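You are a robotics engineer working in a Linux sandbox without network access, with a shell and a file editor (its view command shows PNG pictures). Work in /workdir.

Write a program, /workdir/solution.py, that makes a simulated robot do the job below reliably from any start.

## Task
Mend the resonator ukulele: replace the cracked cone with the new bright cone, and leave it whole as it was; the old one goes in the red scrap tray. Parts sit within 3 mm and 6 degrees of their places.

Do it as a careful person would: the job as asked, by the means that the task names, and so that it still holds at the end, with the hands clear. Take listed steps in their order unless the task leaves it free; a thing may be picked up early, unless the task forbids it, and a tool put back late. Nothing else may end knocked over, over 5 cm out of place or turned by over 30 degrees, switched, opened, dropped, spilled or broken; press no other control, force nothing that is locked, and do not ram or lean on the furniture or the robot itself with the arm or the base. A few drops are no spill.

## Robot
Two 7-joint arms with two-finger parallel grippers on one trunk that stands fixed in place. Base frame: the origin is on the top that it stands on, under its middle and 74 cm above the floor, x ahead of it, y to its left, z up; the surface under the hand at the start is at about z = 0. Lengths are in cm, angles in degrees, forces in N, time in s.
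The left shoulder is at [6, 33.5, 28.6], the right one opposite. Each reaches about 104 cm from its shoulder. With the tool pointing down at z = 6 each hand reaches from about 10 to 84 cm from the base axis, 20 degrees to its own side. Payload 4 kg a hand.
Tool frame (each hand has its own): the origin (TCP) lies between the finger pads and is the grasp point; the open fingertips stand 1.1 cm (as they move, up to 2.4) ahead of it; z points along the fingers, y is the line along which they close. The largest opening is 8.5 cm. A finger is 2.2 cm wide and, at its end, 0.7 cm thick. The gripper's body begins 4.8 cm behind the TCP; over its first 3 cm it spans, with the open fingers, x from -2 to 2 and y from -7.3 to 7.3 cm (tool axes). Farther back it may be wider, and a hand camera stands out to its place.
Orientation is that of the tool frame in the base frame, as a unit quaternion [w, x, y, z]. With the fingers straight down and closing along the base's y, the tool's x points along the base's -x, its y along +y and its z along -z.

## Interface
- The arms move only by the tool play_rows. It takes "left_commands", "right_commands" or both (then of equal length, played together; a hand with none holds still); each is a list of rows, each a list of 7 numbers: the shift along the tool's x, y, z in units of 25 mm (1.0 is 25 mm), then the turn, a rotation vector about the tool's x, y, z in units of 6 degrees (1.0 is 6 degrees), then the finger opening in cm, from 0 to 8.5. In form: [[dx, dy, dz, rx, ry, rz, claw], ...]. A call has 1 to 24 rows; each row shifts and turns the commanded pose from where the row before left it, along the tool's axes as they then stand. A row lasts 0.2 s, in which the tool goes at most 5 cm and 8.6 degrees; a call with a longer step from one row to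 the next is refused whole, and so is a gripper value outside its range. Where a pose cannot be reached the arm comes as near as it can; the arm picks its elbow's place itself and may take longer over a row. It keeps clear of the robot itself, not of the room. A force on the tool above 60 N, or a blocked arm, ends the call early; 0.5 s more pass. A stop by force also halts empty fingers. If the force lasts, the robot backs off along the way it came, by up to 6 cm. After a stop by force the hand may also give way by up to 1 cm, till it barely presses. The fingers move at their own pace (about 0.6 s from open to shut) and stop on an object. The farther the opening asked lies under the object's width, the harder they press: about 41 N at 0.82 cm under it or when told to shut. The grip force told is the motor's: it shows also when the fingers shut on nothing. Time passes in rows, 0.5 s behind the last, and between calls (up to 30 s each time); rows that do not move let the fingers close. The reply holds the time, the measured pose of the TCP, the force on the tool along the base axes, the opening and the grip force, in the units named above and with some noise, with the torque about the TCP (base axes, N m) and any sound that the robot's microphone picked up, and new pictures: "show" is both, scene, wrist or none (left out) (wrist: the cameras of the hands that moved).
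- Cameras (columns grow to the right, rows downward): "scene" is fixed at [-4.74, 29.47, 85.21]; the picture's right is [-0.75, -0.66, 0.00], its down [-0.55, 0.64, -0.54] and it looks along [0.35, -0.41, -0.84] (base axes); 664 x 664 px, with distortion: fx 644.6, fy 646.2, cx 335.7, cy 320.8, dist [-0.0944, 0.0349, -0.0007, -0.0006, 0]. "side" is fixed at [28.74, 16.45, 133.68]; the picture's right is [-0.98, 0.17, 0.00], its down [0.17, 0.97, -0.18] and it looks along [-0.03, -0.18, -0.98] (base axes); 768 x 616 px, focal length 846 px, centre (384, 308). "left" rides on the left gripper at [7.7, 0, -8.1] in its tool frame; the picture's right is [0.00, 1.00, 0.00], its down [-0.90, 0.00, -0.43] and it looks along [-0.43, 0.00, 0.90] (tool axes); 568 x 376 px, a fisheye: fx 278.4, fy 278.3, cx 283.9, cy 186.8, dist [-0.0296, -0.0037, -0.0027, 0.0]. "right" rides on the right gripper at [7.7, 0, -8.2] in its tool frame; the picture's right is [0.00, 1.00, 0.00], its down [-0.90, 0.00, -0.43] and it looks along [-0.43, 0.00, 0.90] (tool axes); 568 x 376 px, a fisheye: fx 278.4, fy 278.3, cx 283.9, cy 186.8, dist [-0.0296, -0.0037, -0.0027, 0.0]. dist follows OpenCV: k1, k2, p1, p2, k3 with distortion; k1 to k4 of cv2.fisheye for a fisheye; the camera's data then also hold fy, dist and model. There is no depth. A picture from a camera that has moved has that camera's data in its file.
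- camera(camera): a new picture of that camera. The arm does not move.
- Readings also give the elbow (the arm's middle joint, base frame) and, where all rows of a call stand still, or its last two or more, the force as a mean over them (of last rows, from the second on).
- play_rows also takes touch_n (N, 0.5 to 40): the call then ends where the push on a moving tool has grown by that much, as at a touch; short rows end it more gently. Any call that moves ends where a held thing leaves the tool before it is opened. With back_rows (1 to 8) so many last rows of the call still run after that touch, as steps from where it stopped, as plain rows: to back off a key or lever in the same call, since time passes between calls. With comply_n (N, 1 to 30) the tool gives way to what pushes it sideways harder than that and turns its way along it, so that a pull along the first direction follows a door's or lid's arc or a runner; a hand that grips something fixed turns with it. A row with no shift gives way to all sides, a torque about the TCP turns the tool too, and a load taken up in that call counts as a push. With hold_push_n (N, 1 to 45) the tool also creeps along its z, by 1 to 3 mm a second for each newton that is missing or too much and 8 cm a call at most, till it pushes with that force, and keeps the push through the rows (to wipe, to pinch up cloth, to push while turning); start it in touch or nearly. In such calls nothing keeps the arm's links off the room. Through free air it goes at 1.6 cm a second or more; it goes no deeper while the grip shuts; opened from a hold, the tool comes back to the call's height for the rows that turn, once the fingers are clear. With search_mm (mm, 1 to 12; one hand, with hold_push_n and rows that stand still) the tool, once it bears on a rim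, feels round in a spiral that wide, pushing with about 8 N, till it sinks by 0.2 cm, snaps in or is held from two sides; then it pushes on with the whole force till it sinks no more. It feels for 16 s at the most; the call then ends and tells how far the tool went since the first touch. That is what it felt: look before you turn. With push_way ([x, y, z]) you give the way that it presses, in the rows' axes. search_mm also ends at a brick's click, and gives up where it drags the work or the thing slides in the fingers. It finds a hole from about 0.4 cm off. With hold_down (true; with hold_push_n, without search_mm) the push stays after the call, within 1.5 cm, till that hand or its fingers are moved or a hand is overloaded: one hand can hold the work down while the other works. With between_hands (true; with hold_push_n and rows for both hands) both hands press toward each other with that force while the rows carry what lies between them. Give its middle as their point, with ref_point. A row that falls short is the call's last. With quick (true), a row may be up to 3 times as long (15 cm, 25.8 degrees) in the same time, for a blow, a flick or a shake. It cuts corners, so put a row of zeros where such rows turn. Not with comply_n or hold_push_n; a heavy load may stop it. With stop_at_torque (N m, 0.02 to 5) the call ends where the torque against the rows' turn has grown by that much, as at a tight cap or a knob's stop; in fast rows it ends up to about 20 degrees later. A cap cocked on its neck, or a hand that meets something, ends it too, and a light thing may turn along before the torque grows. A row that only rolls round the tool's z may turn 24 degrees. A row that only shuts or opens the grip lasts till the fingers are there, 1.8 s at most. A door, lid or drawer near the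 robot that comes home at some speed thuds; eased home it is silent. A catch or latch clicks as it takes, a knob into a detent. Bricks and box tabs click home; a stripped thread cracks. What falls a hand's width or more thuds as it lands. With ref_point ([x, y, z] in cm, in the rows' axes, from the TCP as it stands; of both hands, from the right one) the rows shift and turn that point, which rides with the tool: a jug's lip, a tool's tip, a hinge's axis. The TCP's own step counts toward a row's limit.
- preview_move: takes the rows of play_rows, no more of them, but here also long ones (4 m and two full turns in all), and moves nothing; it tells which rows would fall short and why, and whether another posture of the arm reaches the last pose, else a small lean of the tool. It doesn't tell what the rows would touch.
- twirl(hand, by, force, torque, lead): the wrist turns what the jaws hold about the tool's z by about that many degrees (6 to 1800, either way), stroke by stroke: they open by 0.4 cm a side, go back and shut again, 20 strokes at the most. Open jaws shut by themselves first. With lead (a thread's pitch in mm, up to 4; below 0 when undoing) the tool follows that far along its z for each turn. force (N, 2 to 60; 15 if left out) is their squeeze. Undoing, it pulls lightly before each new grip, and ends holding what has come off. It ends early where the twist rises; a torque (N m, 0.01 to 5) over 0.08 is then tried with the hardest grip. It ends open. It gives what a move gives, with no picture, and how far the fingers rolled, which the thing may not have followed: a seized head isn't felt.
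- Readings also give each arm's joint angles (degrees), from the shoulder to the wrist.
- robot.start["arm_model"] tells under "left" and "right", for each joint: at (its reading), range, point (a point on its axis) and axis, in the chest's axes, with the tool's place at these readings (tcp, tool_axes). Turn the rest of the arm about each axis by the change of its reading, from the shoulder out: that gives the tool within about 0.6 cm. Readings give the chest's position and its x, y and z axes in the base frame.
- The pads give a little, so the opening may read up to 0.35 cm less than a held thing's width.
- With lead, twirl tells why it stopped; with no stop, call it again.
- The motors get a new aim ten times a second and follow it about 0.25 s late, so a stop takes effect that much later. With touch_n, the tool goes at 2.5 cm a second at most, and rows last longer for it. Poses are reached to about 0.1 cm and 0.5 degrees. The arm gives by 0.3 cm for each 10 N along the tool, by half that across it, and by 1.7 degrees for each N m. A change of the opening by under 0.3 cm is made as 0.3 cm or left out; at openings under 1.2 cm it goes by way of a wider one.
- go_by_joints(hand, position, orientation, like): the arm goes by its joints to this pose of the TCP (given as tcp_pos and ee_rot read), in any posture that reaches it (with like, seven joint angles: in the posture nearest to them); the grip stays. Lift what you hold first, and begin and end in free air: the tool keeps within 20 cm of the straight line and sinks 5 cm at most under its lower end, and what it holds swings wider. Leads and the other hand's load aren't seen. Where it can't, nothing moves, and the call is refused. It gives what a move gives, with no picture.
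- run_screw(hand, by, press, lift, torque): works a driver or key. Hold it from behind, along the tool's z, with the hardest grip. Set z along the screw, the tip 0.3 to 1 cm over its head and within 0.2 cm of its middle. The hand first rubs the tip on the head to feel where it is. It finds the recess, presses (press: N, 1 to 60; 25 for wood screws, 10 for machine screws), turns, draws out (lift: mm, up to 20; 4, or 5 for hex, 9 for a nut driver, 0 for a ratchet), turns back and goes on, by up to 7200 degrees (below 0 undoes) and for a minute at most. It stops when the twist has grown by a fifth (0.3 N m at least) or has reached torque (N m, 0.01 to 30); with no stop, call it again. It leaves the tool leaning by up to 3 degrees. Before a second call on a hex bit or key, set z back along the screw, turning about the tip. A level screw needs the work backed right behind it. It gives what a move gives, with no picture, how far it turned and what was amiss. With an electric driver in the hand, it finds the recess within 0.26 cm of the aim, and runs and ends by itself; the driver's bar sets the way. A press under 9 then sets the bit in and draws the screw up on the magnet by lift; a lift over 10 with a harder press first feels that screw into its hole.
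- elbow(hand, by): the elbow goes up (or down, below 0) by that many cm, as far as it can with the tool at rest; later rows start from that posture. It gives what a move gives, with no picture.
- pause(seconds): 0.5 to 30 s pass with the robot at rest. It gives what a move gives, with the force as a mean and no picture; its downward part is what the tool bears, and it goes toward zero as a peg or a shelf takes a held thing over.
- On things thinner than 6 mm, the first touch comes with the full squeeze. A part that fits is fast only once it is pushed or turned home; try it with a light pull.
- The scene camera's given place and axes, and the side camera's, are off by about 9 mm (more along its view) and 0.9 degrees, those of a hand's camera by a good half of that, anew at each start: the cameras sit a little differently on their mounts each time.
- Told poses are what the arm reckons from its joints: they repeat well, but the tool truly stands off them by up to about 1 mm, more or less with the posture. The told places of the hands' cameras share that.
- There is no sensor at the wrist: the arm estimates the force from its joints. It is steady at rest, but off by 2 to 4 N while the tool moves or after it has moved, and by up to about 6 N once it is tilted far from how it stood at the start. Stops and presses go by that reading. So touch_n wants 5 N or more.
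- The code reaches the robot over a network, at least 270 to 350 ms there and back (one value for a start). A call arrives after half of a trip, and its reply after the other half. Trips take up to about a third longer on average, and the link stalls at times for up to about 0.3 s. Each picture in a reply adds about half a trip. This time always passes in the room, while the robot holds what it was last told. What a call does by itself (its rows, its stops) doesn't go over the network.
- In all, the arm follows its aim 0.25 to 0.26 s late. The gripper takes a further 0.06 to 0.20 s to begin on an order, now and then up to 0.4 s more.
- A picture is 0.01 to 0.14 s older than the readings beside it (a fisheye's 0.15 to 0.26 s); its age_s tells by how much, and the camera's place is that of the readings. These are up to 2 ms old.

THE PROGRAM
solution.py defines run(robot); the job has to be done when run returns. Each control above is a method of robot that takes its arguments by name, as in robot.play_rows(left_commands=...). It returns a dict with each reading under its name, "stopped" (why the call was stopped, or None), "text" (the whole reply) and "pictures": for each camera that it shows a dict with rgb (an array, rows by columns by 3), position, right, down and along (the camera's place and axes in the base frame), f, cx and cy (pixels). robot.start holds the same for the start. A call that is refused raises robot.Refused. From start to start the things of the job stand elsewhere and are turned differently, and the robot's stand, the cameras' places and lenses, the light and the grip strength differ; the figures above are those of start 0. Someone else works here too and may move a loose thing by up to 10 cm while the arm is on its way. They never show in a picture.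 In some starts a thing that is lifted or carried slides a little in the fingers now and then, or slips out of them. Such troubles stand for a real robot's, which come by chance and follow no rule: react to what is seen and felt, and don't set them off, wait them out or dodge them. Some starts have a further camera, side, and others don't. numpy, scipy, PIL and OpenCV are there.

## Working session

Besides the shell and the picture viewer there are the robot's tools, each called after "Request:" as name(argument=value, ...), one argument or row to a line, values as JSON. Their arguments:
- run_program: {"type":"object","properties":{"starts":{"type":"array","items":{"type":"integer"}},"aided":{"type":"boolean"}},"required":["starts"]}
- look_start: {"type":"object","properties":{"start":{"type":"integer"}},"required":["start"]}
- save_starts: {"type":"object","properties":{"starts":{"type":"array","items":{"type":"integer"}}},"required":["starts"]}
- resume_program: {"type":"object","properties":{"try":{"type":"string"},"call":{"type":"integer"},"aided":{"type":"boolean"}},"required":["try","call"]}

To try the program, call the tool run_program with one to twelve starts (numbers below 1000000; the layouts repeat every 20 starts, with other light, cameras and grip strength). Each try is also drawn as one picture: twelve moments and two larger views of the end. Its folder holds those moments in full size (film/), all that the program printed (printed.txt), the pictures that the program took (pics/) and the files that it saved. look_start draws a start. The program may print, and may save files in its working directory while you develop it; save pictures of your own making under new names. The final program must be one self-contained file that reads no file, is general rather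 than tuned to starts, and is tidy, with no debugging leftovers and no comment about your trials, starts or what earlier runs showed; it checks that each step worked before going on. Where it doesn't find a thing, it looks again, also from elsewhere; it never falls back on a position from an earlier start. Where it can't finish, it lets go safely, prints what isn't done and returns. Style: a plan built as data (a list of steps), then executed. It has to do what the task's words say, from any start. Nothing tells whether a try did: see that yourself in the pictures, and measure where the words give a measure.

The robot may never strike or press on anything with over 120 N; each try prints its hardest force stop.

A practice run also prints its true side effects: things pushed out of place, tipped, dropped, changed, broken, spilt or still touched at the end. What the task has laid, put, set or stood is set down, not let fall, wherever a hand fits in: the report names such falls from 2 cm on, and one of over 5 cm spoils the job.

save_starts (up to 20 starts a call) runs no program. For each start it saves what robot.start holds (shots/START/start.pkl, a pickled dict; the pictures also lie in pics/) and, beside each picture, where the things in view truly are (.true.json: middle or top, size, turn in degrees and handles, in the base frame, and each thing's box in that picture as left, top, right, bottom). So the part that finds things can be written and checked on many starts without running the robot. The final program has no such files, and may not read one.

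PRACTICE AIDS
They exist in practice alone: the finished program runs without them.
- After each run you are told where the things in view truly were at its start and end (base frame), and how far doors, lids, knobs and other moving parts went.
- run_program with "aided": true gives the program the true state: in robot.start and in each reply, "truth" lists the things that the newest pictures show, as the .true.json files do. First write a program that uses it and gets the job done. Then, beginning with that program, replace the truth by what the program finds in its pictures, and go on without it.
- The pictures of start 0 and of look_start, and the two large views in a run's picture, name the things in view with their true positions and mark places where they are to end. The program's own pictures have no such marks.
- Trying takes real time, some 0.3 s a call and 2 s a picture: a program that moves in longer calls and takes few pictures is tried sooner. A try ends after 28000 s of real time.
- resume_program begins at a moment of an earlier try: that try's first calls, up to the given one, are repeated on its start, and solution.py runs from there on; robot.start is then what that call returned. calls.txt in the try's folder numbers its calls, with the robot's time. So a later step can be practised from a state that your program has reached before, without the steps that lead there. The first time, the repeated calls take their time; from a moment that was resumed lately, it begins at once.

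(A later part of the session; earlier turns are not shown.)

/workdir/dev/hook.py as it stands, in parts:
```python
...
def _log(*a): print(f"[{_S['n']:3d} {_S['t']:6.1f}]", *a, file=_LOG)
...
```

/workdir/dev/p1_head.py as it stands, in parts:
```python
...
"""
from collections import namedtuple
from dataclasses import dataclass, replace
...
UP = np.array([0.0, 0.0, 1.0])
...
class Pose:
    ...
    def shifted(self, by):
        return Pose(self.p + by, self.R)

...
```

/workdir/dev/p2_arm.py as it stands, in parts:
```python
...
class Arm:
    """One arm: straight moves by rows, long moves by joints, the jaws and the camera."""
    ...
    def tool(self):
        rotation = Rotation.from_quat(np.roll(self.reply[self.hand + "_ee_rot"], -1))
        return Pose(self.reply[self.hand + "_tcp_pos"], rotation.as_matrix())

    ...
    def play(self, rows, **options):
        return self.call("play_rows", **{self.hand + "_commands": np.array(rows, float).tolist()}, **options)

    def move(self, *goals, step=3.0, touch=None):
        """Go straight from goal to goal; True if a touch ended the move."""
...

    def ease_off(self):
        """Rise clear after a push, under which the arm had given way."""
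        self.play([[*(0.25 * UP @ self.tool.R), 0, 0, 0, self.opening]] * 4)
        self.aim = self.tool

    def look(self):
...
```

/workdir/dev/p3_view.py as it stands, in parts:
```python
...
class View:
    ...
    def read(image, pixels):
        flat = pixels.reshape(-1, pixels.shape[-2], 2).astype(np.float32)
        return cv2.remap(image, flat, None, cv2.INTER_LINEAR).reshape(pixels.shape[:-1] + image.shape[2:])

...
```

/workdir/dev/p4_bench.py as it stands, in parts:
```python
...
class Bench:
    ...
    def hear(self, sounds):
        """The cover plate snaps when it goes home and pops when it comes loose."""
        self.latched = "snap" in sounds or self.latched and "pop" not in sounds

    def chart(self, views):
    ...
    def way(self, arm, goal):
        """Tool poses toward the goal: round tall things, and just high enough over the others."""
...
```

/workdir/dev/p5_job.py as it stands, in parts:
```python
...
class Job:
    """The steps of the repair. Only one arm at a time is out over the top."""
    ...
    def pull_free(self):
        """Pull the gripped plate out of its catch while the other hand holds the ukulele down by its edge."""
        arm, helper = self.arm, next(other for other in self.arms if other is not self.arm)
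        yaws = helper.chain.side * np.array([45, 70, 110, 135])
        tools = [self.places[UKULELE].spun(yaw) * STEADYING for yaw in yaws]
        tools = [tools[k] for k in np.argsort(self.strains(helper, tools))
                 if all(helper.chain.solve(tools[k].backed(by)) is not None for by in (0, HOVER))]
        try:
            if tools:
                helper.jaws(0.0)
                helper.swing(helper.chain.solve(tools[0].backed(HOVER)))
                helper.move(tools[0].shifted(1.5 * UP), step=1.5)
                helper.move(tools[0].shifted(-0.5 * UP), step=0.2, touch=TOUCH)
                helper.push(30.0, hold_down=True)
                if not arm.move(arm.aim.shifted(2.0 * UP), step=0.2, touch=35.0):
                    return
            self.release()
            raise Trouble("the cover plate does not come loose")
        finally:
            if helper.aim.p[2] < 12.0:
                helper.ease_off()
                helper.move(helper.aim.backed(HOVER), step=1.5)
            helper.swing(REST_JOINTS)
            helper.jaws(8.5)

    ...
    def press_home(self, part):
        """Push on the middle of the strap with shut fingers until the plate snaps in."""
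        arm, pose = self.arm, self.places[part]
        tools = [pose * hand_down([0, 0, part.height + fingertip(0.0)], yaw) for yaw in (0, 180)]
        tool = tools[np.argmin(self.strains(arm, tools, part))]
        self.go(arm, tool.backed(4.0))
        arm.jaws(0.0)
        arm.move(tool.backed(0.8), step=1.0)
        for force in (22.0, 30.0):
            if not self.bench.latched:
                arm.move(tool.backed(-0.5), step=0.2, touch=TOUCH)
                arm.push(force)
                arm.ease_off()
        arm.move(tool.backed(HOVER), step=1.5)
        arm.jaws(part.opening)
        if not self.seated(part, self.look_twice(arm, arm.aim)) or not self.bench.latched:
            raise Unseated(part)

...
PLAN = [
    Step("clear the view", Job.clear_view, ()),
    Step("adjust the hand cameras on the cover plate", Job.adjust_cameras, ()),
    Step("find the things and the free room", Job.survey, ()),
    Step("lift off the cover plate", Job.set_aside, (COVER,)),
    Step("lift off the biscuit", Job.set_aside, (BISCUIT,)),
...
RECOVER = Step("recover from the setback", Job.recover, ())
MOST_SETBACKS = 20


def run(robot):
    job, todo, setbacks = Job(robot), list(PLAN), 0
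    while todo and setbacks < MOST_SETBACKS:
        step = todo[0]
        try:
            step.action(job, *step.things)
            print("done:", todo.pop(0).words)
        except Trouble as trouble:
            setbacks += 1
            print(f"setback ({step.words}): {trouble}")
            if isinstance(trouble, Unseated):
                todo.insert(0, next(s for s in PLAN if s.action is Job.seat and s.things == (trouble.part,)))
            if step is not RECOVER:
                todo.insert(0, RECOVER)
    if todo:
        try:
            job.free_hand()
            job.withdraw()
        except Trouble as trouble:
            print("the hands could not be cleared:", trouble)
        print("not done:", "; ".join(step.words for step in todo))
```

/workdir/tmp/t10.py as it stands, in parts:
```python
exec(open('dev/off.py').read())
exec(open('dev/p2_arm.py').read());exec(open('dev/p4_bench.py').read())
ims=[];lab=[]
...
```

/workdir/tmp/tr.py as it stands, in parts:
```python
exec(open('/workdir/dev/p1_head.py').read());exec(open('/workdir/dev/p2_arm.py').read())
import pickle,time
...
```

```bash
cd /workdir; cat dev/p3_view.py; cat dev/hook.py; cat dev/mkresume.py; tail -45 solution.py
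```

```text
# --------------------------------------------------------------------------------- pictures

def fingertip(opening):
    """How far the fingertips stand ahead of the TCP."""
    return 2.4 - 1.3 * (opening / 8.5) ** 2.5


def finger_hulls(opening):
    """Corner points of the convex pieces that make up the gripper, in the tool frame."""
    inner, tip = opening / 2, fingertip(opening)
    pad = [(x, y, z) for x in (-1.1, 1.1) for y, z in
           ((inner, tip), (inner + 0.7, tip), (inner + 1.5, tip - 3.8), (inner, tip - 3.8))]
    link = [(x, y, z) for x in (-1.9, 1.9) for y, z in
            ((inner + 0.3, tip - 3.4), (inner + 2.6, tip - 3.6), (6.2 + inner / 4, -6.3), (0.0, -7.0))]
    return [np.array(hull) * (1, side, 1) for hull in (pad, link) for side in (-1, 1)]


def white_of(colours, percent):
    """The hue of the palest few percent of the colours that are not overexposed."""
    colours = colours[colours.max(1) <= max(238, np.percentile(colours.max(1), 20))]
    white = np.median(colours[colours.min(1) >= np.percentile(colours.min(1), 100 - percent)], axis=0)
    return 255 * white / white.max()


class View:
    """A picture from the fisheye camera of a hand."""

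    def __init__(self, picture, arm, ukulele=None):
        self.arm, self.tool, self.opening, self.ukulele = arm, arm.tool, arm.width, ukulele
        axes = np.transpose([picture["right"], picture["down"], picture["along"]])
        self.told = Pose(picture["position"], Rotation.from_matrix(axes).as_matrix())
        self.focal = np.array([picture["f"], picture["fy"]])
        self.middle = np.array([picture["cx"], picture["cy"]])
        self.lens = np.r_[picture["dist"][::-1], 1.0]
        self.raw = cv2.GaussianBlur(picture["rgb"].astype(np.float32), (0, 0), 0.7)
        if arm.white is None:
            arm.white = white_of(self.raw.reshape(-1, 3), 12)
        self.rgb = self.raw / arm.white.astype(np.float32)
        self.clear, self.likeness = self.clear_pixels(), {}

    @property
    def camera(self):
        return self.told.nudged(self.arm.mount)

    def project(self, points, camera=None):
        q = (camera or self.camera).inverse()(points)
        side = np.hypot(q[..., 0], q[..., 1]) + 1e-9
        angle = np.minimum(np.arctan2(side, q[..., 2]), 1.5)
        return q[..., :2] * (angle * np.polyval(self.lens, angle ** 2) / side)[..., None] * self.focal + self.middle

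    def at_height(self, pixels, z):
        """The points at this height that the pixels look at."""
        flat = (pixels - self.middle) / self.focal
        angle = bent = np.linalg.norm(flat, axis=-1, keepdims=True)
        for _ in range(6):
            angle = bent / np.polyval(self.lens, angle ** 2)
        camera = self.camera
        ray = np.concatenate([unit(flat) * np.sin(angle), np.cos(angle)], -1) @ camera.R.T
        return camera.p + ray * ((z - camera.p[2]) / np.minimum(ray[..., 2], -0.05))[..., None]

    def clear_pixels(self):
        """The part of the picture that lies inside the lens's circle and beside the fingers."""
        clear = np.zeros(self.rgb.shape[:2], np.uint8)
        cv2.circle(clear, tuple(int(v) for v in self.middle), int(1.03 * self.focal[0]), 1, -1)
        for hull in finger_hulls(self.opening):
            cv2.fillConvexPoly(clear, cv2.convexHull(self.project(self.tool(hull)).astype(np.int32)), 0)
        return cv2.erode(clear, np.ones((7, 7), np.uint8), borderValue=0)

    @staticmethod
    def read(image, pixels):
        flat = pixels.reshape(-1, pixels.shape[-2], 2).astype(np.float32)
        return cv2.remap(image, flat, None, cv2.INTER_LINEAR).reshape(pixels.shape[:-1] + image.shape[2:])

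    def shows(self, points, pixels):
        """Which of the points are in the picture, behind neither the fingers nor the ukulele's top."""
        shown = self.read(self.clear, pixels) > 0
        if self.ukulele is not None:
            eye = self.camera.p
            crossing = eye + (points - eye) * ((eye[2] - BODY_TOP) / (eye[2] - points[..., 2:]))
            shown &= (off_wood(self.ukulele.inverse()(crossing)) > 0.2) | (points[..., 2] > BODY_TOP - 0.7)
        return shown

    @cached_property
    def spots(self):
        """Centres of the small dark spots on bright ground."""
        grey = self.rgb.mean(2)
        ground = cv2.morphologyEx(grey, cv2.MORPH_CLOSE, cv2.getStructuringElement(cv2.MORPH_ELLIPSE, (15, 15)))
        depth = (1 - grey / (ground + 0.03)) * (ground > 0.35)
        floor = np.maximum(0.5 * cv2.dilate(depth, np.ones((7, 7), np.uint8)), 0.17)
        count, labels, stats, _ = cv2.connectedComponentsWithStats((depth > floor).astype(np.uint8), connectivity=4)
        small = [k for k in range(1, count) if stats[k, 4] >= 3 and stats[k, 2:4].max() <= 14]
        centres = ndimage.center_of_mass(np.maximum(depth - 0.8 * floor, 0), labels, small)
        return np.array(centres + [(-99, -99)])[:, ::-1]

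    def like(self, colour):
        """How well each pixel fits a colour, from 0 to 1."""
        if colour not in self.likeness:
            red, green, leeway, least, most = COLOURS[colour]
            off = np.linalg.norm(self.hues - np.float32([red, green]), axis=2) / leeway
            light = self.rgb.max(2) + 1e-3
            fits = ramp(off, 1.25, 0.75) * ramp(light, 0.8 * least, 1.2 * least + 1e-3) * ramp(light, 1.2 * most, 0.8 * most)
            self.likeness[colour] = fits.astype(np.float32)
        return self.likeness[colour]

    @cached_property
    def hues(self):
        return -np.diff(np.log(cv2.GaussianBlur(self.rgb, (0, 0), 0.8) + 0.01), axis=2)


# ---------------------------------------------------------------------------------- finding

# Model points, the pixels where they were seen, the directions in which those are known, and
# how many were looked for.
Match = namedtuple("Match", "view points pixels normals sought")
# How far a thing may lie from a guess: shifts in cm and turns in radians, along its own axes.
LOOSE = np.array([2.0, 2.0, 1.0, 0.15, 0.15, 0.3])
FLAT = np.array([2.0, 2.0, 0.0, 0.0, 0.0, 0.3])


def match_edges(view, edges, pose, reach):
    """Look across each visible edge of the model for the picture's edge."""
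    points, first, second = pose(edges[:, :3]), edges[:, 3:6] @ pose.R.T, edges[:, 6:9] @ pose.R.T
    sight, pixels = view.camera.p - points, view.project(points)
    seen = ((sight * first).sum(1) * (sight * second).sum(1) < 0) & view.shows(points, pixels)
    edges, points, first, second, pixels = (a[seen] for a in (edges, points, first, second, pixels))
    if not seen.any():
        return Match(view, points, pixels, pixels, 0)
    along = unit(view.project(points + 0.01 * np.cross(first, second)) - pixels)
    normals = along[:, ::-1] * (1, -1)
    normals *= np.sign(((view.project(points + 0.01 * (first + second)) - pixels) * normals).sum(1))[:, None]
    steps = np.arange(-reach - 1.0, reach + 1.01, 0.5)
    across = pixels[:, None] + normals[:, None] * steps[:, None]
    profile = np.mean([view.read(view.rgb, across + t * along[:, None]) for t in (-1.5, 0, 1.5)], axis=0)
    jump, steps = profile[:, :-4] - profile[:, 4:], steps[2:-2]
    strength = np.linalg.norm(jump, axis=2) * (jump[..., :2].sum(2) * edges[:, 9:] >= 0)
    peaks = (strength[:, 1:-1] >= strength[:, :-2]) & (strength[:, 1:-1] > strength[:, 2:])
    peaks &= view.read(view.clear, across[:, 3:-3]) > 0
    rating = peaks * np.sqrt(strength[:, 1:-1]) * np.exp(-0.7 * (steps[1:-1] / reach) ** 2)
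    rows, best = np.arange(len(edges)), rating.argmax(1) + 1
    before, peak, after = (strength[rows, best + k] for k in (-1, 0, 1))
    offset = steps[best] + 0.25 * (before - after) / np.minimum(before - 2 * peak + after, -1e-6)
    found = (rating.max(1) > 0) & (peak > 0.016 + 0.05 * profile[rows, best + 2].mean(1))
    pixels = pixels + normals * offset[:, None]
    return Match(view, edges[found, :3], pixels[found], normals[found], len(edges))


def match_dots(view, dots, pose, reach):
    """Pair the model's dots with the picture's spots; each pair counts along both axes, and doubly."""
    points = pose(dots)
    pixels = view.project(points)
    seen = view.shows(points, pixels)
    distance = np.linalg.norm(pixels[:, None] - view.spots, axis=2)
    found = seen & (distance.min(1) < reach)
    return Match(view, dots[found].repeat(2, 0), view.spots[distance.argmin(1)[found]].repeat(2, 0),
                 np.tile(2 * np.eye(2), (found.sum(), 1)), 2 * seen.sum())


def misses(match, pose, camera=None):
    return ((match.view.project(pose(match.points), camera) - match.pixels) * match.normals).sum(1)


def hits(matches, pose):
    return sum((np.abs(misses(m, pose)) < np.linalg.norm(m.normals, axis=1)).sum() for m in matches)


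def adjust(residuals, x, leeway, scatter):
    """Robust least squares; leeway tells how far each unknown is expected to lie from zero."""
    for _ in range(3):
        r = residuals(x)
        J = np.transpose([(residuals(x + 1e-4 * e) - r) / 1e-4 for e in np.eye(len(x))])
        weights = (scatter / (scatter ** 2 + r ** 2)) ** 2
        x = x - np.linalg.solve(J.T * weights @ J + np.diag(leeway ** -2.0), J.T @ (weights * r) + x / leeway ** 2)
    return x


def fit(views, thing, guess, reach=8.0):
    """Draw the thing's edges and dots onto those in the pictures."""
    leeway = (LOOSE if thing.steepest else FLAT) * (1, 1, 1, 1, 1, thing.period > 0) + 1e-5
    edges = np.vstack(thing.outlines)

    def matches(pose, reach, dots):
        return ([match_edges(view, edges, pose, reach) for view in views]
                + [match_dots(view, dots, pose, reach) for view in views if dots is not None])

    def settle(guess, reaches, dots=None):
        x = np.zeros(6)
        for reach in reaches:
            found = matches(guess.nudged(x), reach, dots)
            x = adjust(lambda x: np.concatenate([misses(m, guess.nudged(x)) for m in found]), x, leeway, 0.3 * reach)
        return guess.nudged(x)

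    pose = settle(guess, np.geomspace(reach, 2.0, 5))
    if thing.period:
        span = 48 if thing.period == 360 else 22.5
        pose = max((pose.spun(angle) for angle in sorted(np.arange(-span, span + 1, 1.5), key=abs)),
                   key=lambda pose: sum(len(m.points) for m in matches(pose, 2.0, thing.dots)))
    return settle(pose, (4.0, 3.0, 2.0), thing.dots)


def colour_shares(views, thing, places, turns):
    """For each patch of the thing and each of many poses, the share that has the right colour."""
    shares = []
    for colour, patch, weight in thing.patches:
        points, right, count = places[:, None] + patch @ turns.transpose(0, 2, 1), 0.0, 0.0
        for view in views:
            pixels = view.project(points)
            shown, like = view.shows(points, pixels), view.read(view.like(colour), pixels)
            right += np.where(shown, like if weight > 0 else 1 - like, 0.15).sum(1)
            count += np.where(shown, 1.0, 0.3).sum(1)
        shares.append(right / count)
    return np.array(shares)


def shares(views, thing, pose):
    """For each outline and patch of the thing at this pose, the share that the pictures bear out."""
    groups = [[match_edges(view, edges, pose, 3.5) for view in views] for edges in thing.outlines]
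    if thing.dots is not None:
        groups.append([match_dots(view, thing.dots, pose, 2.0) for view in views])
    return np.r_[[(hits(group, pose) + 1.5) / (sum(m.sought for m in group) + 3) for group in groups],
                 colour_shares(views, thing, pose.p[None], pose.R[None])[:, 0]]


def sunk(view, thing, places, turns):
    """For each of many poses, how deep a part would lie in the table or in the ukulele's body."""
    rim, ground = places[:, None] + circle(thing.radius - 0.7, 0.3, 12) @ turns.transpose(0, 2, 1), 0.0
    if view.ukulele is not None and thing.highest:
        local = view.ukulele.inverse()(rim)
        ground = (off_body(local) < 0) * np.where(off_wood(local) < -0.3, BODY_TOP, WELL_FLOOR)
    return (ground - rim[..., 2]).max(1)


def propose(views, thing, guess, within, steepest):
    """The poses where the colours fit best: random tries, each bettered in shrinking steps."""
    random, view, count = np.random.default_rng(0), views[-1], 4000
    colour, patch, _ = thing.patches[0]
    rows, columns = np.nonzero((view.like(colour) > 0.5) & (view.clear > 0))
    if not len(rows):
        return []
    picks, lifts, tilts = random.integers(len(rows), size=count), float(thing.highest > 0), float(steepest > 0)
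    heading, spin = random.uniform(-180, 180, (2, count)) * (1.0 if lifts else 0.25)
    angles = np.c_[heading, steepest * random.random(count), guess.yaw + spin - heading]
    turns = Rotation.from_euler("ZXZ", angles, degrees=True).as_matrix()
    offsets = np.einsum("nij,nj->ni", turns, patch[random.integers(len(patch), size=count)])
    heights = thing.highest * random.random(count) ** 2 + offsets[:, 2]
    places = view.at_height(np.c_[columns, rows][picks], heights) - offsets
    weights = np.abs([weight for _, _, weight in thing.patches])

    def score(places, turns):
        tilt = np.arccos(np.clip(turns[:, 2, 2], -1, 1))
        wrong = (tilt > np.radians(steepest + 1)) | (places[:, 2] > thing.highest + 0.1)
        wrong |= np.linalg.norm(places[:, :2] - guess.p[:2], axis=1) > within
        doubt = tilt + 2 * np.maximum(sunk(view, thing, places, turns), 0)
        return weights @ colour_shares(views, thing, places, turns) / weights.sum() - 0.05 * doubt - wrong

    def varied(order, alike, most):
        kept = []
        for k in order:
            if (np.linalg.norm(places[kept, :2] - places[k, :2], axis=1) < thing.radius).sum() < alike:
                kept.append(k)
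        return kept[:most]

    kept = varied(np.argsort(-score(places, turns))[:600], 8, 32)
    places, turns, rows = places[kept], turns[kept], np.arange(len(kept))
    for size in np.geomspace(1, 0.12, 16):
        noise = size * random.normal(size=(len(kept), 24, 7)) * (random.random((len(kept), 24, 7)) < 0.5)
        noise[:, 0] = 0
        sight = unit(places - view.camera.p)[:, None]
        tried = places[:, None] + thing.radius * noise[..., :3] * (0.2, 0.2, 0.1 * lifts) + 2 * lifts * noise[..., 3:4] * sight
        spun = Rotation.from_rotvec((noise[..., 4:] * (0.2 * tilts, 0.2 * tilts, 0.6)).reshape(-1, 3)).as_matrix()
        spun = spun.reshape(len(kept), 24, 3, 3) @ turns[:, None]
        scores = score(tried.reshape(-1, 3), spun.reshape(-1, 3, 3)).reshape(len(kept), 24)
        places, turns = tried[rows, scores.argmax(1)], spun[rows, scores.argmax(1)]
    best = scores.max(1)
    return [Pose(places[k], turns[k]) for k in varied(np.argsort(-best), 4, 8) if best[k] > 0.6]


def find(views, thing, guess, within=0.0):
    """The thing's pose at the guess, or else anywhere within that distance of it; None if unseen."""
    view = views[-1]

    def merit(pose):
        seen = shares(views, thing, pose)
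        holes = np.linalg.norm(view.at_height(view.spots, pose.p[2] + 1.0) - pose.p, axis=1) < thing.radius - 0.5
        if sunk(view, thing, pose.p[None], pose.R[None]) > 0.7 or thing is BRIGHT and holes.sum() > 15:
            return 0.0
        edges = seen[:-len(thing.patches)]
        if pose.gap(guess)[0] < 1.0 and edges.min() > 0.55:
            return max(edges.mean(), seen.mean())       # where it is expected, glare may hide its colours
        return seen.mean() if seen.min() > 0.3 and seen[0] > 0.5 else 0.0

    def best_of(poses):
        angles = (0,) if thing.dots is None else (0, 45, 90, 135)
        return max((pose.spun(angle) for pose in poses for angle in angles), key=merit)

    best = best_of([fit(views, thing, guess)])
    for steepest in sorted({0, thing.steepest}):
        if within and merit(best) < 0.82:
            proposed = propose(views, thing, guess, within, steepest)
            best = best_of([best] + [fit(views, thing, pose, 10.0) for pose in proposed])
    if merit(best) < 0.68:
        return None
    if thing.radius * np.radians(best.tilt) < 0.2:
        middle = thing.height / 2 * UP
        best = level(*best(middle) - middle, best.yaw)
    turned = wrap((best.heading if thing is UPTURNED else guess.yaw) - best.yaw)
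    return best.spun(thing.period * np.round(turned / thing.period) if thing.period else turned)


def calibrate(views, cover):
    """Learn how a camera sits on its mount, and its white, from the holes of the seated cover plate."""
    arm, matches = views[0].arm, []
    for view in views:
        pose = find([view], COVER, cover, 8.0)
        if pose is not None:
            pose = pose.spun(45 * np.round(wrap(cover.yaw - pose.yaw) / 45))
            matches.append(match_dots(view, COVER.dots, pose, 2.0))
    if len(matches) < len(views) - 1:
        raise Trouble(f"the {arm.hand} camera does not see the cover plate well enough")

    def residuals(x):
        return np.concatenate([misses(m, cover.nudged(x[6:]), m.view.told.nudged(x[:6])) for m in matches])

    x = np.zeros(12)
    for scatter in (30.0, 5.0, 1.0):
        x = adjust(residuals, x, np.r_[np.full(3, 1.0), np.full(3, 0.02), FLAT + 1e-5], scatter)
    if np.median(np.abs(residuals(x))) > 0.8:
        raise Trouble(f"the {arm.hand} camera's views of the cover plate disagree")
    arm.mount, cover = x[:6], cover.nudged(x[6:])
    ring = cover(circle(7.7, 0.85, 40))
    pixels = [view.project(ring) for view in views]
    arm.white = white_of(np.vstack([v.read(v.raw, p)[v.shows(ring, p)] for v, p in zip(views, pixels)]), 100)
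    return cover


# ======================= development logging (not part of the final program) =======================
import pickle as _pickle, time as _time, traceback as _tb
np.set_printoptions(precision=2, suppress=True, linewidth=200)
_LOG = open('log.txt', 'w', buffering=1); _DATA = []; _T = {}; _S = dict(n=0, t=0)
def _log(*a): print(f"[{_S['n']:3d} {_S['t']:6.1f}]", *a, file=_LOG)
_NAME = {'upturned biscuit': 'bridge biscuit', 'cover plate': 'cover plate', 'biscuit': 'bridge biscuit', 'cracked cone': 'cracked cone', 'bright cone': 'bright cone', 'red tray': 'red scrap tray', 'ukulele': 'resonator ukulele'}
def _err(thing, pose):
    t = _T.get(_NAME[thing.name])
    if t is None or pose is None: return ''
    c = pose([0, 19, 3.5] if thing.name == 'ukulele' else [0, 0, thing.height / 2])
    return f"err {c - t['centre']} true tilt {t['tilt']} yaw {wrap(t['yaw'] + 90):.0f}"
def _p(pose): return None if pose is None else f"{pose.p} tilt {pose.tilt:.1f} yaw {pose.yaw:.1f}"
_call = Arm.call
def _call2(self, control, **kw):
    _S['n'] += 1
    try: return _call(self, control, **kw)
    finally:
        r = self.reply; _S['t'] = r['t']
        for t in r.get('truth', []):
            if 'centre' in t: _T[t['name']] = t
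        extra = [l[:110] for l in r['text'].split('\n') if not l.startswith(('left', 'right', 'chest', 't:', 'taken', 'stops so far')) and 'changed by as much' not in l]
        if extra: _log('   text', control, extra, self.tool.p)
Arm.call = _call2
_look = Arm.look
def _look2(self):
    r = self.robot.camera(camera=self.hand); _S['n'] += 1
    for t in r.get('truth', []):
        if 'centre' in t: _T[t['name']] = t
    v = View(r['pictures'][self.hand], self, self.bench.places.get(UKULELE)); v.k = len(_DATA)
    _DATA.append(dict(n=_S['n'], hand=self.hand, pic=r['pictures'][self.hand], tool=(self.tool.p, self.tool.R), width=self.width, mount=self.mount, white=self.white,
                      truth=dict(_T), places={t.name: (p.p, p.R) for t, p in self.bench.places.items()}, holding=self.holding and self.holding.name))
    return v
Arm.look = _look2
_find = find
def find(views, thing, guess, within=0.0):
    t0 = _time.time(); pose = _find(views, thing, guess, within)
    _log('  find', thing.name + ('*' if thing is UPTURNED else ''), [v.k for v in views], _p(pose), '' if pose is None else shares(views, thing, pose), _err(thing, pose), f'{_time.time() - t0:.1f}s')
    return pose
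def _wrap(name, after=None):
    f = getattr(Job, name)
    def g(self, *a, **kw):
        if after is None: _log(name.upper(), *[x.name for x in a if isinstance(x, Thing)])
        t0 = _time.time()
        try: out = f(self, *a, **kw)
        except Trouble as e: _log('  !!', name, e); raise
        if after: after(self, a, out, _time.time() - t0)
        return out
    setattr(Job, name, g)
    for k, s in enumerate(PLAN):
        if s.action is f: PLAN[k] = s._replace(action=g)
for _n in 'adjust_cameras survey set_aside scrap seat press_home take put search free_hand turn_over pull_free'.split(): _wrap(_n)
_wrap('choose', lambda j, a, o, dt: _log('  choose', o.arm.hand, f'cost {o.cost:.1f} yaw {hand_yaw((j.places[a[0]] * o.hold.inverse()).R):.0f} lean {180 - o.hold.tilt:.0f} ->', _p(o.goal), f'{dt:.1f}s'))
_wrap('check_grip', lambda j, a, o, dt: _log('  grip', len(_DATA) - 1, j.arm.hold.p, f'tilt {180 - j.arm.hold.tilt:.1f} w {j.arm.width}', _err(j.arm.holding, j.arm.tool * j.arm.hold)))
_wrap('seated', lambda j, a, o, dt: _log('  seated', a[0].name, o, _p(j.seat_of(a[0]).inverse() * j.places[a[0]])))
_push = Arm.push
def _push2(self, f, **kw):
    p = self.tool.p; _push(self, f, **kw); _log('  feel' if 'search_mm' in kw else '  push', f, self.tool.p - p, self.reply[self.hand + '_contact_force'])
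Arm.push = _push2
_release = Job.release
def _release2(self):
    _log('  release', _p(self.arm.tool * self.arm.hold), _err(self.arm.holding, self.arm.tool * self.arm.hold)); _release(self)
Job.release = _release2
_init = Job.__init__
def _init2(self, robot):
    _init(self, robot); _S['job'] = self
Job.__init__ = _init2
_run = run
def run(robot):
    global print
    real = print
    def quiet(*a, **kw):
        if 'file' in kw: return real(*a, **kw)
        _log('PRINT', *a)
        if a[0] != 'done:' and _S.setdefault('said', 0) < 6: real(*[str(x)[:130] for x in a]); _S['said'] += 1
    print = quiet
    try: _run(robot)
    except Exception: real(_tb.format_exc()); _log(_tb.format_exc())
    _pickle.dump(_DATA, open('data.pkl', 'wb'))
    _pickle.dump(dict(start={k: v for k, v in robot.start.items() if k != 'pictures'}, rooms=_S['job'].bench.rooms), open('state.pkl', 'wb'))
"""mkresume.py RUN CALL 'python lines run on job' FIRST_STEP -> builds solution.py that resumes there"""
import sys,pickle,os,subprocess,numpy as np,base64,zlib
run,call,setup,first=sys.argv[1],int(sys.argv[2]),sys.argv[3],sys.argv[4]
d='/workdir/runs/'+run;D=pickle.load(open(d+'/data.pkl','rb'))
if os.path.exists(d+'/state.pkl'): S=pickle.load(open(d+'/state.pkl','rb'))
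else:
    s=pickle.load(open(f'/workdir/shots/{run.split("start")[1]}/start.pkl','rb'));S=dict(start={k:v for k,v in s.items() if k!='pictures'},rooms=None)
if 'arm_model' not in S['start']: raise SystemExit('no model')
last=min(D,key=lambda x:abs(x['n']-call))
S['places']=last['places'];S['cams']={x['hand']:(x['mount'],x['white']) for x in D if x['hand']!=last['hand']}
S['cams'][last['hand']]=(last['mount'],last['white']);S['hand']=last['hand']
if 'right' in S['cams'] and not S['cams']['right'][0].any():
    for line in open(d+'/log.txt'): pass
blob=base64.b64encode(zlib.compress(pickle.dumps(S))).decode()
open('/workdir/dev/_resume.py','w').write(f'''
import base64 as _b64, zlib as _z, types as _ty
_ST = _pickle.loads(_z.decompress(_b64.b64decode("{blob}")))
def _init3(job, robot):
    _init2(job, _ty.SimpleNamespace(start=_ST['start']))
    r = robot.pause(seconds=0.5)
    for a in job.arms:
        a.robot, a.reply = robot, r; a.aim = a.tool; a.opening = round(min(a.width, 8.5), 1); a.mount, a.white = _ST['cams'][a.hand]
        if a.hand == _ST['hand']: job.arm = a
    for t in (COVER, BISCUIT, UPTURNED, CRACKED, BRIGHT, TRAY, UKULELE):
        if t.name in _ST['places']: job.places[t] = Pose(*_ST['places'][t.name])
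    if _ST['rooms'] is not None: job.bench.rooms = _ST['rooms']
    robot.start.update({{k: v for k, v in _ST['start'].items() if k == 'arm_model'}})
    arm = job.arm; P = job.places
'''+''.join('    '+l+'\n' for l in setup.split('\n'))+f'''Job.__init__ = _init3
PLAN[:] = PLAN[{first}]
''')
subprocess.run(['/workdir/build.sh','hook.py','_resume.py'])
def _release2(self):
    _log('  release', _p(self.arm.tool * self.arm.hold), _err(self.arm.holding, self.arm.tool * self.arm.hold)); _release(self)
Job.release = _release2
_init = Job.__init__
def _init2(self, robot):
    _init(self, robot); _S['job'] = self
Job.__init__ = _init2
_run = run
def run(robot):
    global print
    real = print
    def quiet(*a, **kw):
        if 'file' in kw: return real(*a, **kw)
        _log('PRINT', *a)
        if a[0] != 'done:' and _S.setdefault('said', 0) < 6: real(*[str(x)[:130] for x in a]); _S['said'] += 1
    print = quiet
    try: _run(robot)
    except Exception: real(_tb.format_exc()); _log(_tb.format_exc())
    _pickle.dump(_DATA, open('data.pkl', 'wb'))
    _pickle.dump(dict(start={k: v for k, v in robot.start.items() if k != 'pictures'}, rooms=_S['job'].bench.rooms), open('state.pkl', 'wb'))

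import base64 as _b64, zlib as _z, types as _ty
_ST = _pickle.loads(_z.decompress(_b64.b64decode("eJzNV39wFNUdvyQXrEkQjUFToLhRxok1t7Ob3F3uImUfuchjSBMJxQ6a3Jz3Y5M9uNwde3tCQAvaRpN2x7RloVN0HH/gNIwUZxTH1LHsKcP4e1rENlBFk1ashQ7gSK1thfTte283dzmOw06n0/dHePv9ft97n+/nfT/fd2y1bz9fbcPjXq1eLU8pQVnRjOllKSWRTIoRrVO1K+JGRVvzi1KbTWlhOJariIm9SkAJJwPJRKqF6XY2sa7mBoZ3si5vA9PkZN1eP4kRxYCcQIu6HWgZxzcw9B+e5eicBoYTcSUYVgK9CTksoniOBuA/NEZJyOvThZx9cjQZ2BCNKFIL42FdPLH2RuN9omzuyrHUvDYRjStMMN4XEw38HtZA72adDYyjsYn1NDAenm1qYNysG02xgXc2sx4zqVgosQEt45tJvjzrQSm5PawXpS1H+6QcbjjW6Tb2RVGuBqbRwzbyZpTFznRCvJUVCSnCCz2tADHEm8cMMedTQ+wzuHHwXta4MMyCw+liURI8x2EbZzDWzGGTi2Ot7C2CnGwzIsjR5Mb/ur2IL39FWBJTCoPYiSrRRJzWBkbMY35cbjMmuBFD6OZz0mqgefIzDabV79fUEkWDNjrUqux61fxaPQS3vva3V0Z6boLAwdZsmoR7IVi6puvk4MIxUa3MqlwcrK8Mdbzz6e4voWBNzpCdLYuoVueXMV5sgsifmCeR2ysaPGdGmWsQ1JUvHEOg1avyal2Dwq9+boyd1Jl9q4SBul48IODoJNP8ljHehmD1d5qMAcE8M2b1Z9QSGsC7imqWFMh+/M8qvpV8chwC4Tc99YhcCLoEPBHV2TmiIOFtLYj1ms0w4zqKd4RgsQvdSP3nolqVrY4CvFg3ME3Q1RdQTFFWq7IVVDT6ypmKyrqE6nxZZd1Cdb648GmZpq/T9G8mkTCzLEOOBXfMouwvMi+m6zHqCr2PLaiEshRHiHVoRj3XwEyriIGhVSIl9opc6eH4rRajP9hEbgQsHqH3liVDI9YIz+N9mp0c8vLv5+L3KIrq5UG5P9CfiIgx/ADZjQLDs9KgQkv225QHDgPsQSV7yNDsquySRTlsmlyOLGcJDyC0kQq7XEbEi2YmGXGCkkknGGEmsJVa6UQsHAvMJECIKRab8QNqpZMCsQhl0qgREyWoNc8AFFjmplHcugiE2i5KADgwjvS3K5dvUD+HahE8YVzqAQic3JMocD1x8yPULYxT8bZ5ib6xe6k/aQSjRR58DAQ+XFLXEfetptAdN5CzQesPjV0qqPsN/IHc9bTXOlfjK0FJ2oMbo1ZN5VeFfiYrCeEA6Nw1+vLtUDj9xCMbdq7rys1ROIQa8L/+3A/1p55PnXiu73EonNrnXXNlqJO4J3Zvq5z44DAUTl6N94H6r+evTz9Ut4O4T0ykPz9XNwX1ydIPbIdeuBbqL12x/8NdwsfEPfmNmj+9dLgbra4g2ejz3H88ucDnwG7df6++fMubP51+GfTpep6VikUjRDnDZIhqGeqB9AF6ldap9QDVDmJykRCURCIWyFadbr03d5LToUBPJigta967VAxlGqnC6CCG0CSWdKQ6LKHsjvQytdxRRlW26H0iQND1KC4IJIFjpMlI3P+3viTvTGVlLqysa2kjyQCafa6yFo0RSWSWmkc44/giidtBtkJdeC1VQds9mDLiFl6kr18LnYClRKnETVWIHkeT5yWkq1M3leP023kzRS5KrQVFJeSI6t1/7jn6yZJWJJZb3naNrhnITU9/y3DeeQoK++wnVqhzO6B+msiHuN/jRw7a70tA4a+p+8bfOzsEhYOvY6UQ9wl/eEjUnoH6sRVnzxxp+y0Ufhf86O/iuR8R94dzDaVKSFRfPPZjx8RsqLdki2qeWc0tM8oapdeepSapYwYblCx9fC+5Cem2PP2Ye+fI2LJa+skBNL3IBJSln7ShoESiP4X+ozQrGQuGkWqNR6synLhblBlkUURNvSae7k8OsOjHiSyy/emYEg3KcnBAU6sCsoh+saQUOR1WtG2aWo4jNfWyeISEbNPabYOarySkPait0urbS9rLBjXpHrU8ogwkRWNJaa9HGx4i3jK1ZLHW2dm5YgoN/KfdpmihYV+tbT//WeMxH3hh5H7fyj1XZRaMrlJn750LNOSWNkvfM06RtlpntJc9oElDw77lY/OP/GRq6rSwrLy7fN+5Nt2sE/otmH7bRccZwTjnAZRXel06JsZE7QJnDuITa3Xm6UjjOz5wfH3H7hsQUrScmT9nyZJiSKscfU99iZC4tj806uvwW4jot276LxVpKJ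oKp6PKV0BKfi7XFuX0v4y0KiwHw+vECIMq6asQi5t5U+X/Gu7XZARVMWq7MNT2c5/u2vRNAdhfmVx4m20xroFl1zP7i0H96NnAjb9HUFaeP5iOTAxY1Uq/BdN/iVArQ/h1LEbs8c091ygLbgF331766PXf58AnX+zYXsMfFC6V2MqHc4n1PvyfEJtW7eFgP2k/9FXPP3wWgcxdfMv8USAV9DGIGpBzugFJwxdqP1U22xbfumcU39zDd/koueQXfmGIe4a+uwW++Af9xqmed3fe/6rwfH3F+R3/OCLsdgyWMB+vEIJ9x6uH7YPC05HKo5GR1kJso4+/IAAlCMDYL9f6Js4u91l8ScF4RJNOpdl/A242buk=")))
def _init3(job, robot):
    _init2(job, _ty.SimpleNamespace(start=_ST['start']))
    r = robot.pause(seconds=0.5)
    for a in job.arms:
        a.robot, a.reply = robot, r; a.aim = a.tool; a.opening = round(min(a.width, 8.5), 1); a.mount, a.white = _ST['cams'][a.hand]
        if a.hand == _ST['hand']: job.arm = a
    for t in (COVER, BISCUIT, UPTURNED, CRACKED, BRIGHT, TRAY, UKULELE):
        if t.name in _ST['places']: job.places[t] = Pose(*_ST['places'][t.name])
    if _ST['rooms'] is not None: job.bench.rooms = _ST['rooms']
    robot.start.update({k: v for k, v in _ST['start'].items() if k == 'arm_model'})
    arm = job.arm; P = job.places
    arm.opening=0.0; arm.holding=COVER; arm.held_width=arm.width; arm.hold=hand_down([0,0,4.5]).inverse()
    arm.move(arm.aim.at_height(9.95),step=.4)
    _mv=Arm.move
    def slow(self,*g,step=3.0,touch=None):
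        if touch!=35.0: return _mv(self,*g,step=step,touch=touch)
        for k in range(12):
            _mv(self,self.aim.shifted(.15*UP)); _log('pull',self.tool.p,self.reply['left_contact_force'],self.reply['right_contact_force'],job.bench.latched)
    Arm.move=slow
    job.lift(); arm.look()
Job.__init__ = _init3
PLAN[:] = PLAN[0:0]
```

```bash
cd /workdir; ls runs | tail -8; for r in 013 014 015; do for d in runs/${r}_*; do echo == $d; cut -c1-200 $d/log.txt | head -24; done; done; sed -n 1,200p runs/012_start48/log.txt | cut -c1-200 | sed -n 18,50p
```

```text
012_start48
012_start49
012_start50
012_start51
012_start53
013_start48
014_start48
016_start48
== runs/013_start48
== runs/014_start48
== runs/015_*
[ 40   84.0]   find bright cone [10, 11, 12] [27.11 16.51  0.17] tilt 0.0 yaw -0.1 [0.99 0.56 0.91 0.91 0.89] err [-0.19  0.01  0.12] true tilt 0 yaw 0 1.2s
[ 40   84.0] PRINT done: find the things and the free room
[ 40   84.0] SET_ASIDE cover plate
[ 40   84.0] TAKE cover plate
[ 40   84.0]   choose left cost 9.6 yaw -0 lean 0 -> [58. 32.  0.] tilt 0.0 yaw 29.9 0.2s
[ 46   97.8]   find cover plate [13, 14] [39.72 -4.42  5.42] tilt 0.0 yaw 0.0 [0.92 0.73 0.99 0.96 0.77 1.  ] err [-0.08  0.08 -0.03] true tilt 0 yaw 0 0.2s
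[ 48  101.6]   find cover plate [15] [39.74 -4.41  5.43] tilt 0.0 yaw 0.0 [0.85 0.79 0.97 0.92 0.75 1.  ] err [-0.06  0.09 -0.02] true tilt 0 yaw 0 0.2s
[ 48  101.6]   find cover plate [13, 14, 15] [39.73 -4.42  5.42] tilt 0.0 yaw 0.0 [0.91 0.75 0.99 0.94 0.76 1.  ] err [-0.07  0.08 -0.03] true tilt 0 yaw 0 0.2s
[ 51  106.7]    text play_rows ['heard: pop'] [39.72 -4.41  9.94]
[ 52  108.2]    text play_rows ['heard: snap'] [39.63 -4.4  10.9 ]
[ 53  108.2]   grip 16 [-0.11 -0.05  4.39] tilt 2.7 w 1.79 err [-0.04  0.12 -0.04] true tilt 4 yaw 0
[ 53  108.2] PUT
[ 55  117.8]    text play_rows ['heard: pop', 'stops so far: 1, the hardest at 68 N', 'stopped in row 12 (left hand): the force on the tool passed its limit at 68 N (the readings are from after the'] 
[ 55  117.8]   !! put the left hand did not get there: stopped in row 12 (left hand): the force on the tool passed its limit at 68 N (the readings are from after the stop); the commanded pose is now t
[ 55  117.8]   !! set_aside the left hand did not get there: stopped in row 12 (left hand): the force on the tool passed its limit at 68 N (the readings are from after the stop); the commanded pose is
[ 55  117.8] PRINT setback (lift off the cover plate): the left hand did not get there: stopped in row 12 (left hand): the force on the tool passed its limit at 68 N (the readings are from after the s
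[ 55  117.8] FREE_HAND
[ 55  117.8] PUT
[ 56  120.0]    text play_rows ['stops so far: 2, the hardest at 70 N', 'stopped in row 6 (left hand): the force on the tool passed its limit at 70 N (the readings are from after the '] [56.46 31.12  
[ 56  120.0]   !! put the left hand did not get there: stopped in row 6 (left hand): the force on the tool passed its limit at 70 N (the readings are from after the stop); the commanded pose is now th
[ 57  121.5]    text play_rows ['stops so far: 2, the hardest at 70 N'] [56.47 31.15 10.05]
[ 57  121.5]   release [56.5  31.32  5.67] tilt 0.5 yaw 29.9 err [ 0.21  0.24 -0.08] true tilt 1 yaw 30
[ 58  122.5]    text play_rows ['stops so far: 2, the hardest at 70 N'] [56.45 31.14 10.16]
[ 59  124.2]    text play_rows ['stops so far: 2, the hardest at 70 N'] [56.46 31.15 10.16]
[ 60  126.3]    text play_rows ['stops so far: 2, the hardest at 70 N'] [56.61 30.95 17.98]
[ 60  126.3] PRINT done: recover from the setback
[ 60  126.3] SET_ASIDE cover plate
[ 60  126.3] TAKE cover plate
[ 60  126.3]   choose left cost 4.7 yaw 30 lean 0 -> [58. 32.  0.] tilt 0.0 yaw 29.9 0.2s
[ 61  128.4]    text play_rows ['stops so far: 2, the hardest at 70 N'] [56.55 31.43 18.04]
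[ 62  130.5]    text play_rows ['stops so far: 2, the hardest at 70 N'] [59.09 27.12 17.99]
[ 64  133.3]    text play_rows ['stops so far: 2, the hardest at 70 N'] [56.59 31.47 18.1 ]
[ 65  133.3]   find cover plate [17, 18] [56.13 31.1   5.52] tilt 0.0 yaw 29.9 [0.93 0.72 0.98 0.91 0.73 1.  ] err [-0.07 -0.   -0.03] true tilt 0 yaw 30 0.3scut: runs/013_start48/log.txt: No such file or directory
cut: runs/014_start48/log.txt: No such file or directory
cut: 'runs/015_*/log.txt': No such file or directory
```

```bash
cd /workdir; sed -n 40,58p runs/012_start48/calls.txt | cut -c1-260; ls runs/016_start48 runs/016_start48/film; tail -22 runs/016_start48/calls.txt | cut -c1-220
```

```text
40 84.3 s camera
41 91.0 s play_rows
42 92.7 s play_rows
43 95.0 s play_rows
44 95.3 s camera
45 97.8 s play_rows
46 98.2 s camera
47 101.6 s play_rows
48 102.0 s camera
49 103.6 s play_rows
50 105.3 s play_rows
51 106.7 s play_rows
52 108.2 s play_rows
53 108.6 s camera
54 114.6 s play_rows
55 117.8 s play_rows
56 120.0 s play_rows
57 121.5 s play_rows
58 122.5 s play_rows
runs/016_start48:
calls.txt
data.pkl
film
film.png
log.txt
printed.txt
solution.py
state.pkl

runs/016_start48/film:
00_104s.png
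01_110s.png
02_110s.png
03_116s.png
04_124s.png
05_132s.png
06_132s.png
07_139s.png
08_148s.png
09_157s.png
10_157s.png
11_159s.png
52 108.2 s play_rows
53 109.5 s pause
54 111.0 s play_rows
55 112.5 s play_rows
56 113.9 s play_rows
57 115.6 s play_rows
58 120.7 s go_by_joints
59 124.3 s go_by_joints
60 127.8 s go_by_joints
61 129.9 s go_by_joints
62 131.8 s play_rows
63 134.7 s play_rows
64 137.1 s play_rows
65 138.2 s play_rows
66 139.2 s play_rows
67 140.3 s play_rows
68 141.9 s play_rows
69 144.0 s play_rows
70 148.4 s go_by_joints
71 152.8 s go_by_joints
72 157.2 s go_by_joints
73 159.1 s play_rows
```

```bash
cd /workdir; for d in runs/011_* runs/012_*; do echo -n "$d: "; grep -h "heard" $d/log.txt | sed -E 's/.*\[ *([0-9]+) +[0-9.]+\] +text [a-z_]+ \[.heard: ([a-z, ]+).*\[([^]]*)\]$/\1:\2@\3/' | head -5 | tr '\n' ';' | cut -c1-260; echo; done
```

```text
runs/011_start12: 52:pop@39.79 -4.45 11.11;218:snap@39.83 -4.53 11.7 ;

runs/011_start3: 52:pop@39.73 -4.47 11.1 ;212:snap@39.7  -4.55 11.68;

runs/011_start35: 52:pop@39.87 -4.56 11.16;215:snap@39.88 -4.52 11.67;

runs/011_start6: 58:pop@29.78 -4.45 11.12;238:snap@29.76 -4.47 11.67;

runs/012_start40: 52:pop@39.81 -4.64 11.07;213:snap@39.75 -4.67 11.76;

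runs/012_start41: 59:pop@39.79 -9.52 11.04;217:snap@39.74 -9.52 11.69;

runs/012_start42: 55:pop@34.76 -9.44 11.06;213:snap@34.69 -9.48 11.67;

runs/012_start43: 55:pop@39.89 -4.57 11.25;249:snap@39.8  -4.6  11.75;

runs/012_start44: 52:pop@39.82 -4.49 11.16;234:snap@39.74 -4.51 11.73;

runs/012_start45: 52:pop@39.83 -4.42 11.13;211:snap@39.83 -4.36 11.72;

runs/012_start47: 52:pop@39.83 -4.53 11.07;226:snap@39.87 -4.58 11.7 ;

runs/012_start48: 51:pop@39.72 -4.41  9.94;52:snap@39.63 -4.4  10.9 ;55:pop@55.6  31.   10.01;

runs/012_start49: 55:pop@34.89 -9.41 11.12;236:snap@34.75 -9.42 11.7 ;

runs/012_start50: 58:pop@29.78 -9.41 11.08;221:snap@29.73 -9.44 11.7 ;

runs/012_start51: 55:pop@29.86 -4.45 11.18;222:snap@29.83 -4.41 11.68;

runs/012_start53: 53:pop@39.93 -9.48 11.14;212:snap@39.96 -9.46 11.67;
```

View /workdir/runs/016_start48/film.png

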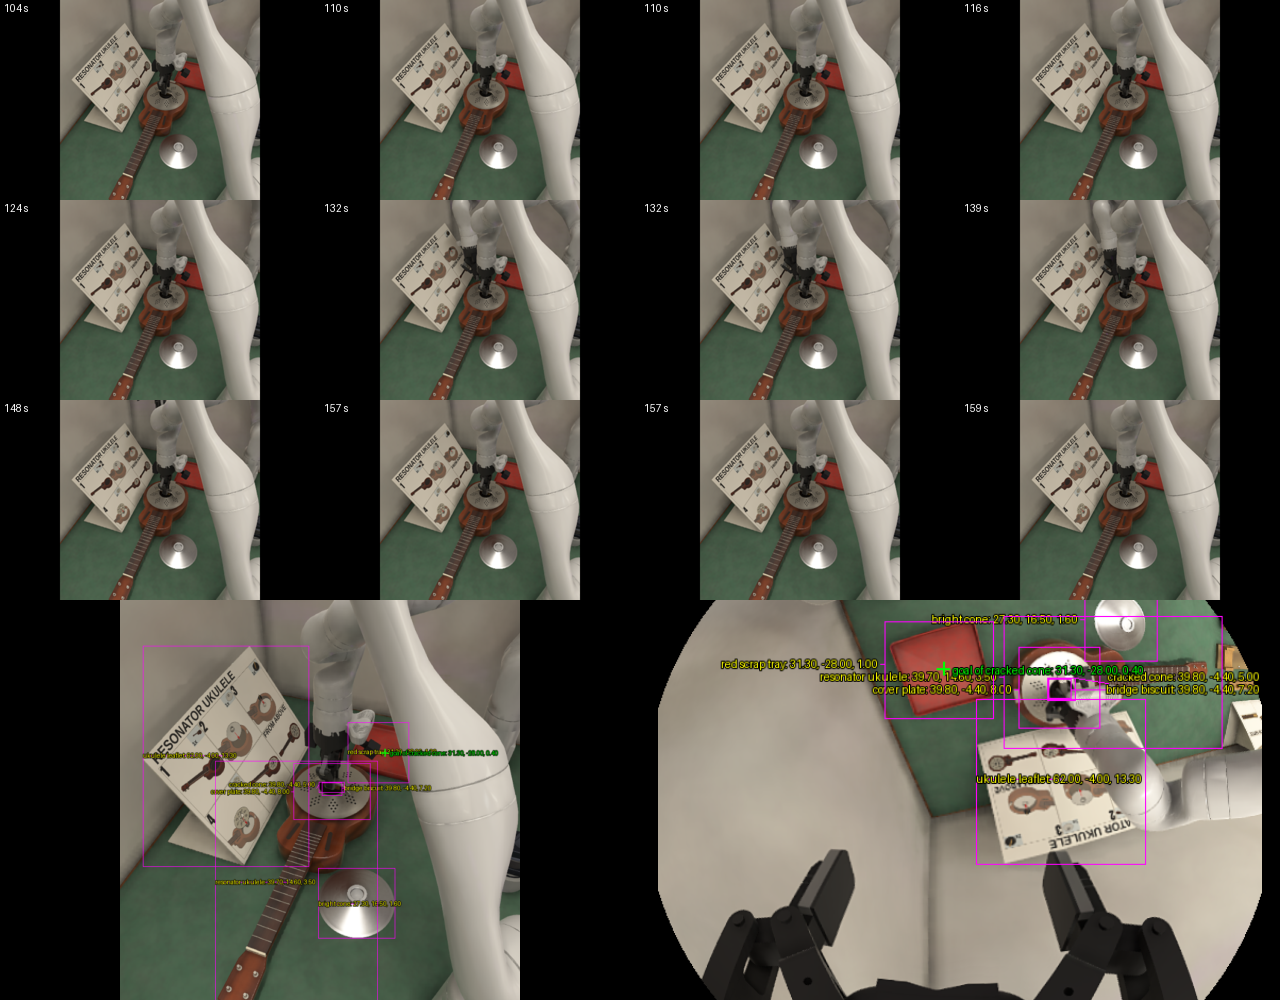

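```bash
cd /workdir; python3 - <<'E'
import re
def sub(f,a,b):
    s=open(f).read(); assert s.count(a)==1,(f,a,s.count(a)); open(f,'w').write(s.replace(a,b))
sub('dev/p2_arm.py','''    def ease_off(self):
        """Rise clear after a push, under which the arm had given way."""
        self.play([[*(0.25 * UP @ self.tool.R), 0, 0, 0, self.opening]] * 4)
        self.aim = self.tool
''','''    def rise(self, by):
        """Aim this much higher, for when the arm gives way under a push or a pull."""
        self.play([[*(by / 10 * UP @ self.tool.R), 0, 0, 0, self.opening]] * 4)
        self.aim = self.tool
''')
sub('dev/p5_job.py','''                if not arm.move(arm.aim.shifted(2.0 * UP), step=0.2, touch=35.0):
                    return
''','''                foot = arm.tool.p[2]
                for _ in range(5):
                    arm.rise(0.35)
                    self.bench.latched &= arm.tool.p[2] < foot + 1.4
                    if not self.bench.latched:
                        return
                arm.rise(-1.75)
''')
sub('dev/p5_job.py','helper.ease_off()','helper.rise(2.5)')
sub('dev/p5_job.py','arm.ease_off()','arm.rise(2.5)')
sub('dev/p4_bench.py','''        self.latched = "snap" in sounds or self.latched and "pop" not in sounds
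''','''        if "snap" in sounds or "pop" in sounds:
            self.latched = sounds.rfind("snap") > sounds.rfind("pop")
''')
sub('dev/p5_job.py','MOST_SETBACKS = 20\n','MOST_SETBACKS = 6                       # for any one step\n')
sub('dev/p5_job.py','''    job, todo, setbacks = Job(robot), list(PLAN), 0
    while todo and setbacks < MOST_SETBACKS:
''','''    job, todo, setbacks = Job(robot), list(PLAN), Counter()
    while todo and MOST_SETBACKS not in setbacks.values():
''')
sub('dev/p5_job.py','            setbacks += 1\n','            setbacks[step] += 1\n')
sub('dev/p1_head.py','from collections import namedtuple','from collections import Counter, namedtuple')
E
cat >> dev/hook.py <<'E'
_rise = Arm.rise
def _rise2(self, by):
    _rise(self, by); _log('  rise', self.hand, by, self.tool.p, self.reply[self.hand + '_contact_force'], self.bench.latched)
Arm.rise = _rise2
E
./build.sh hook.py
```

```text
1507 ../solution.py
```

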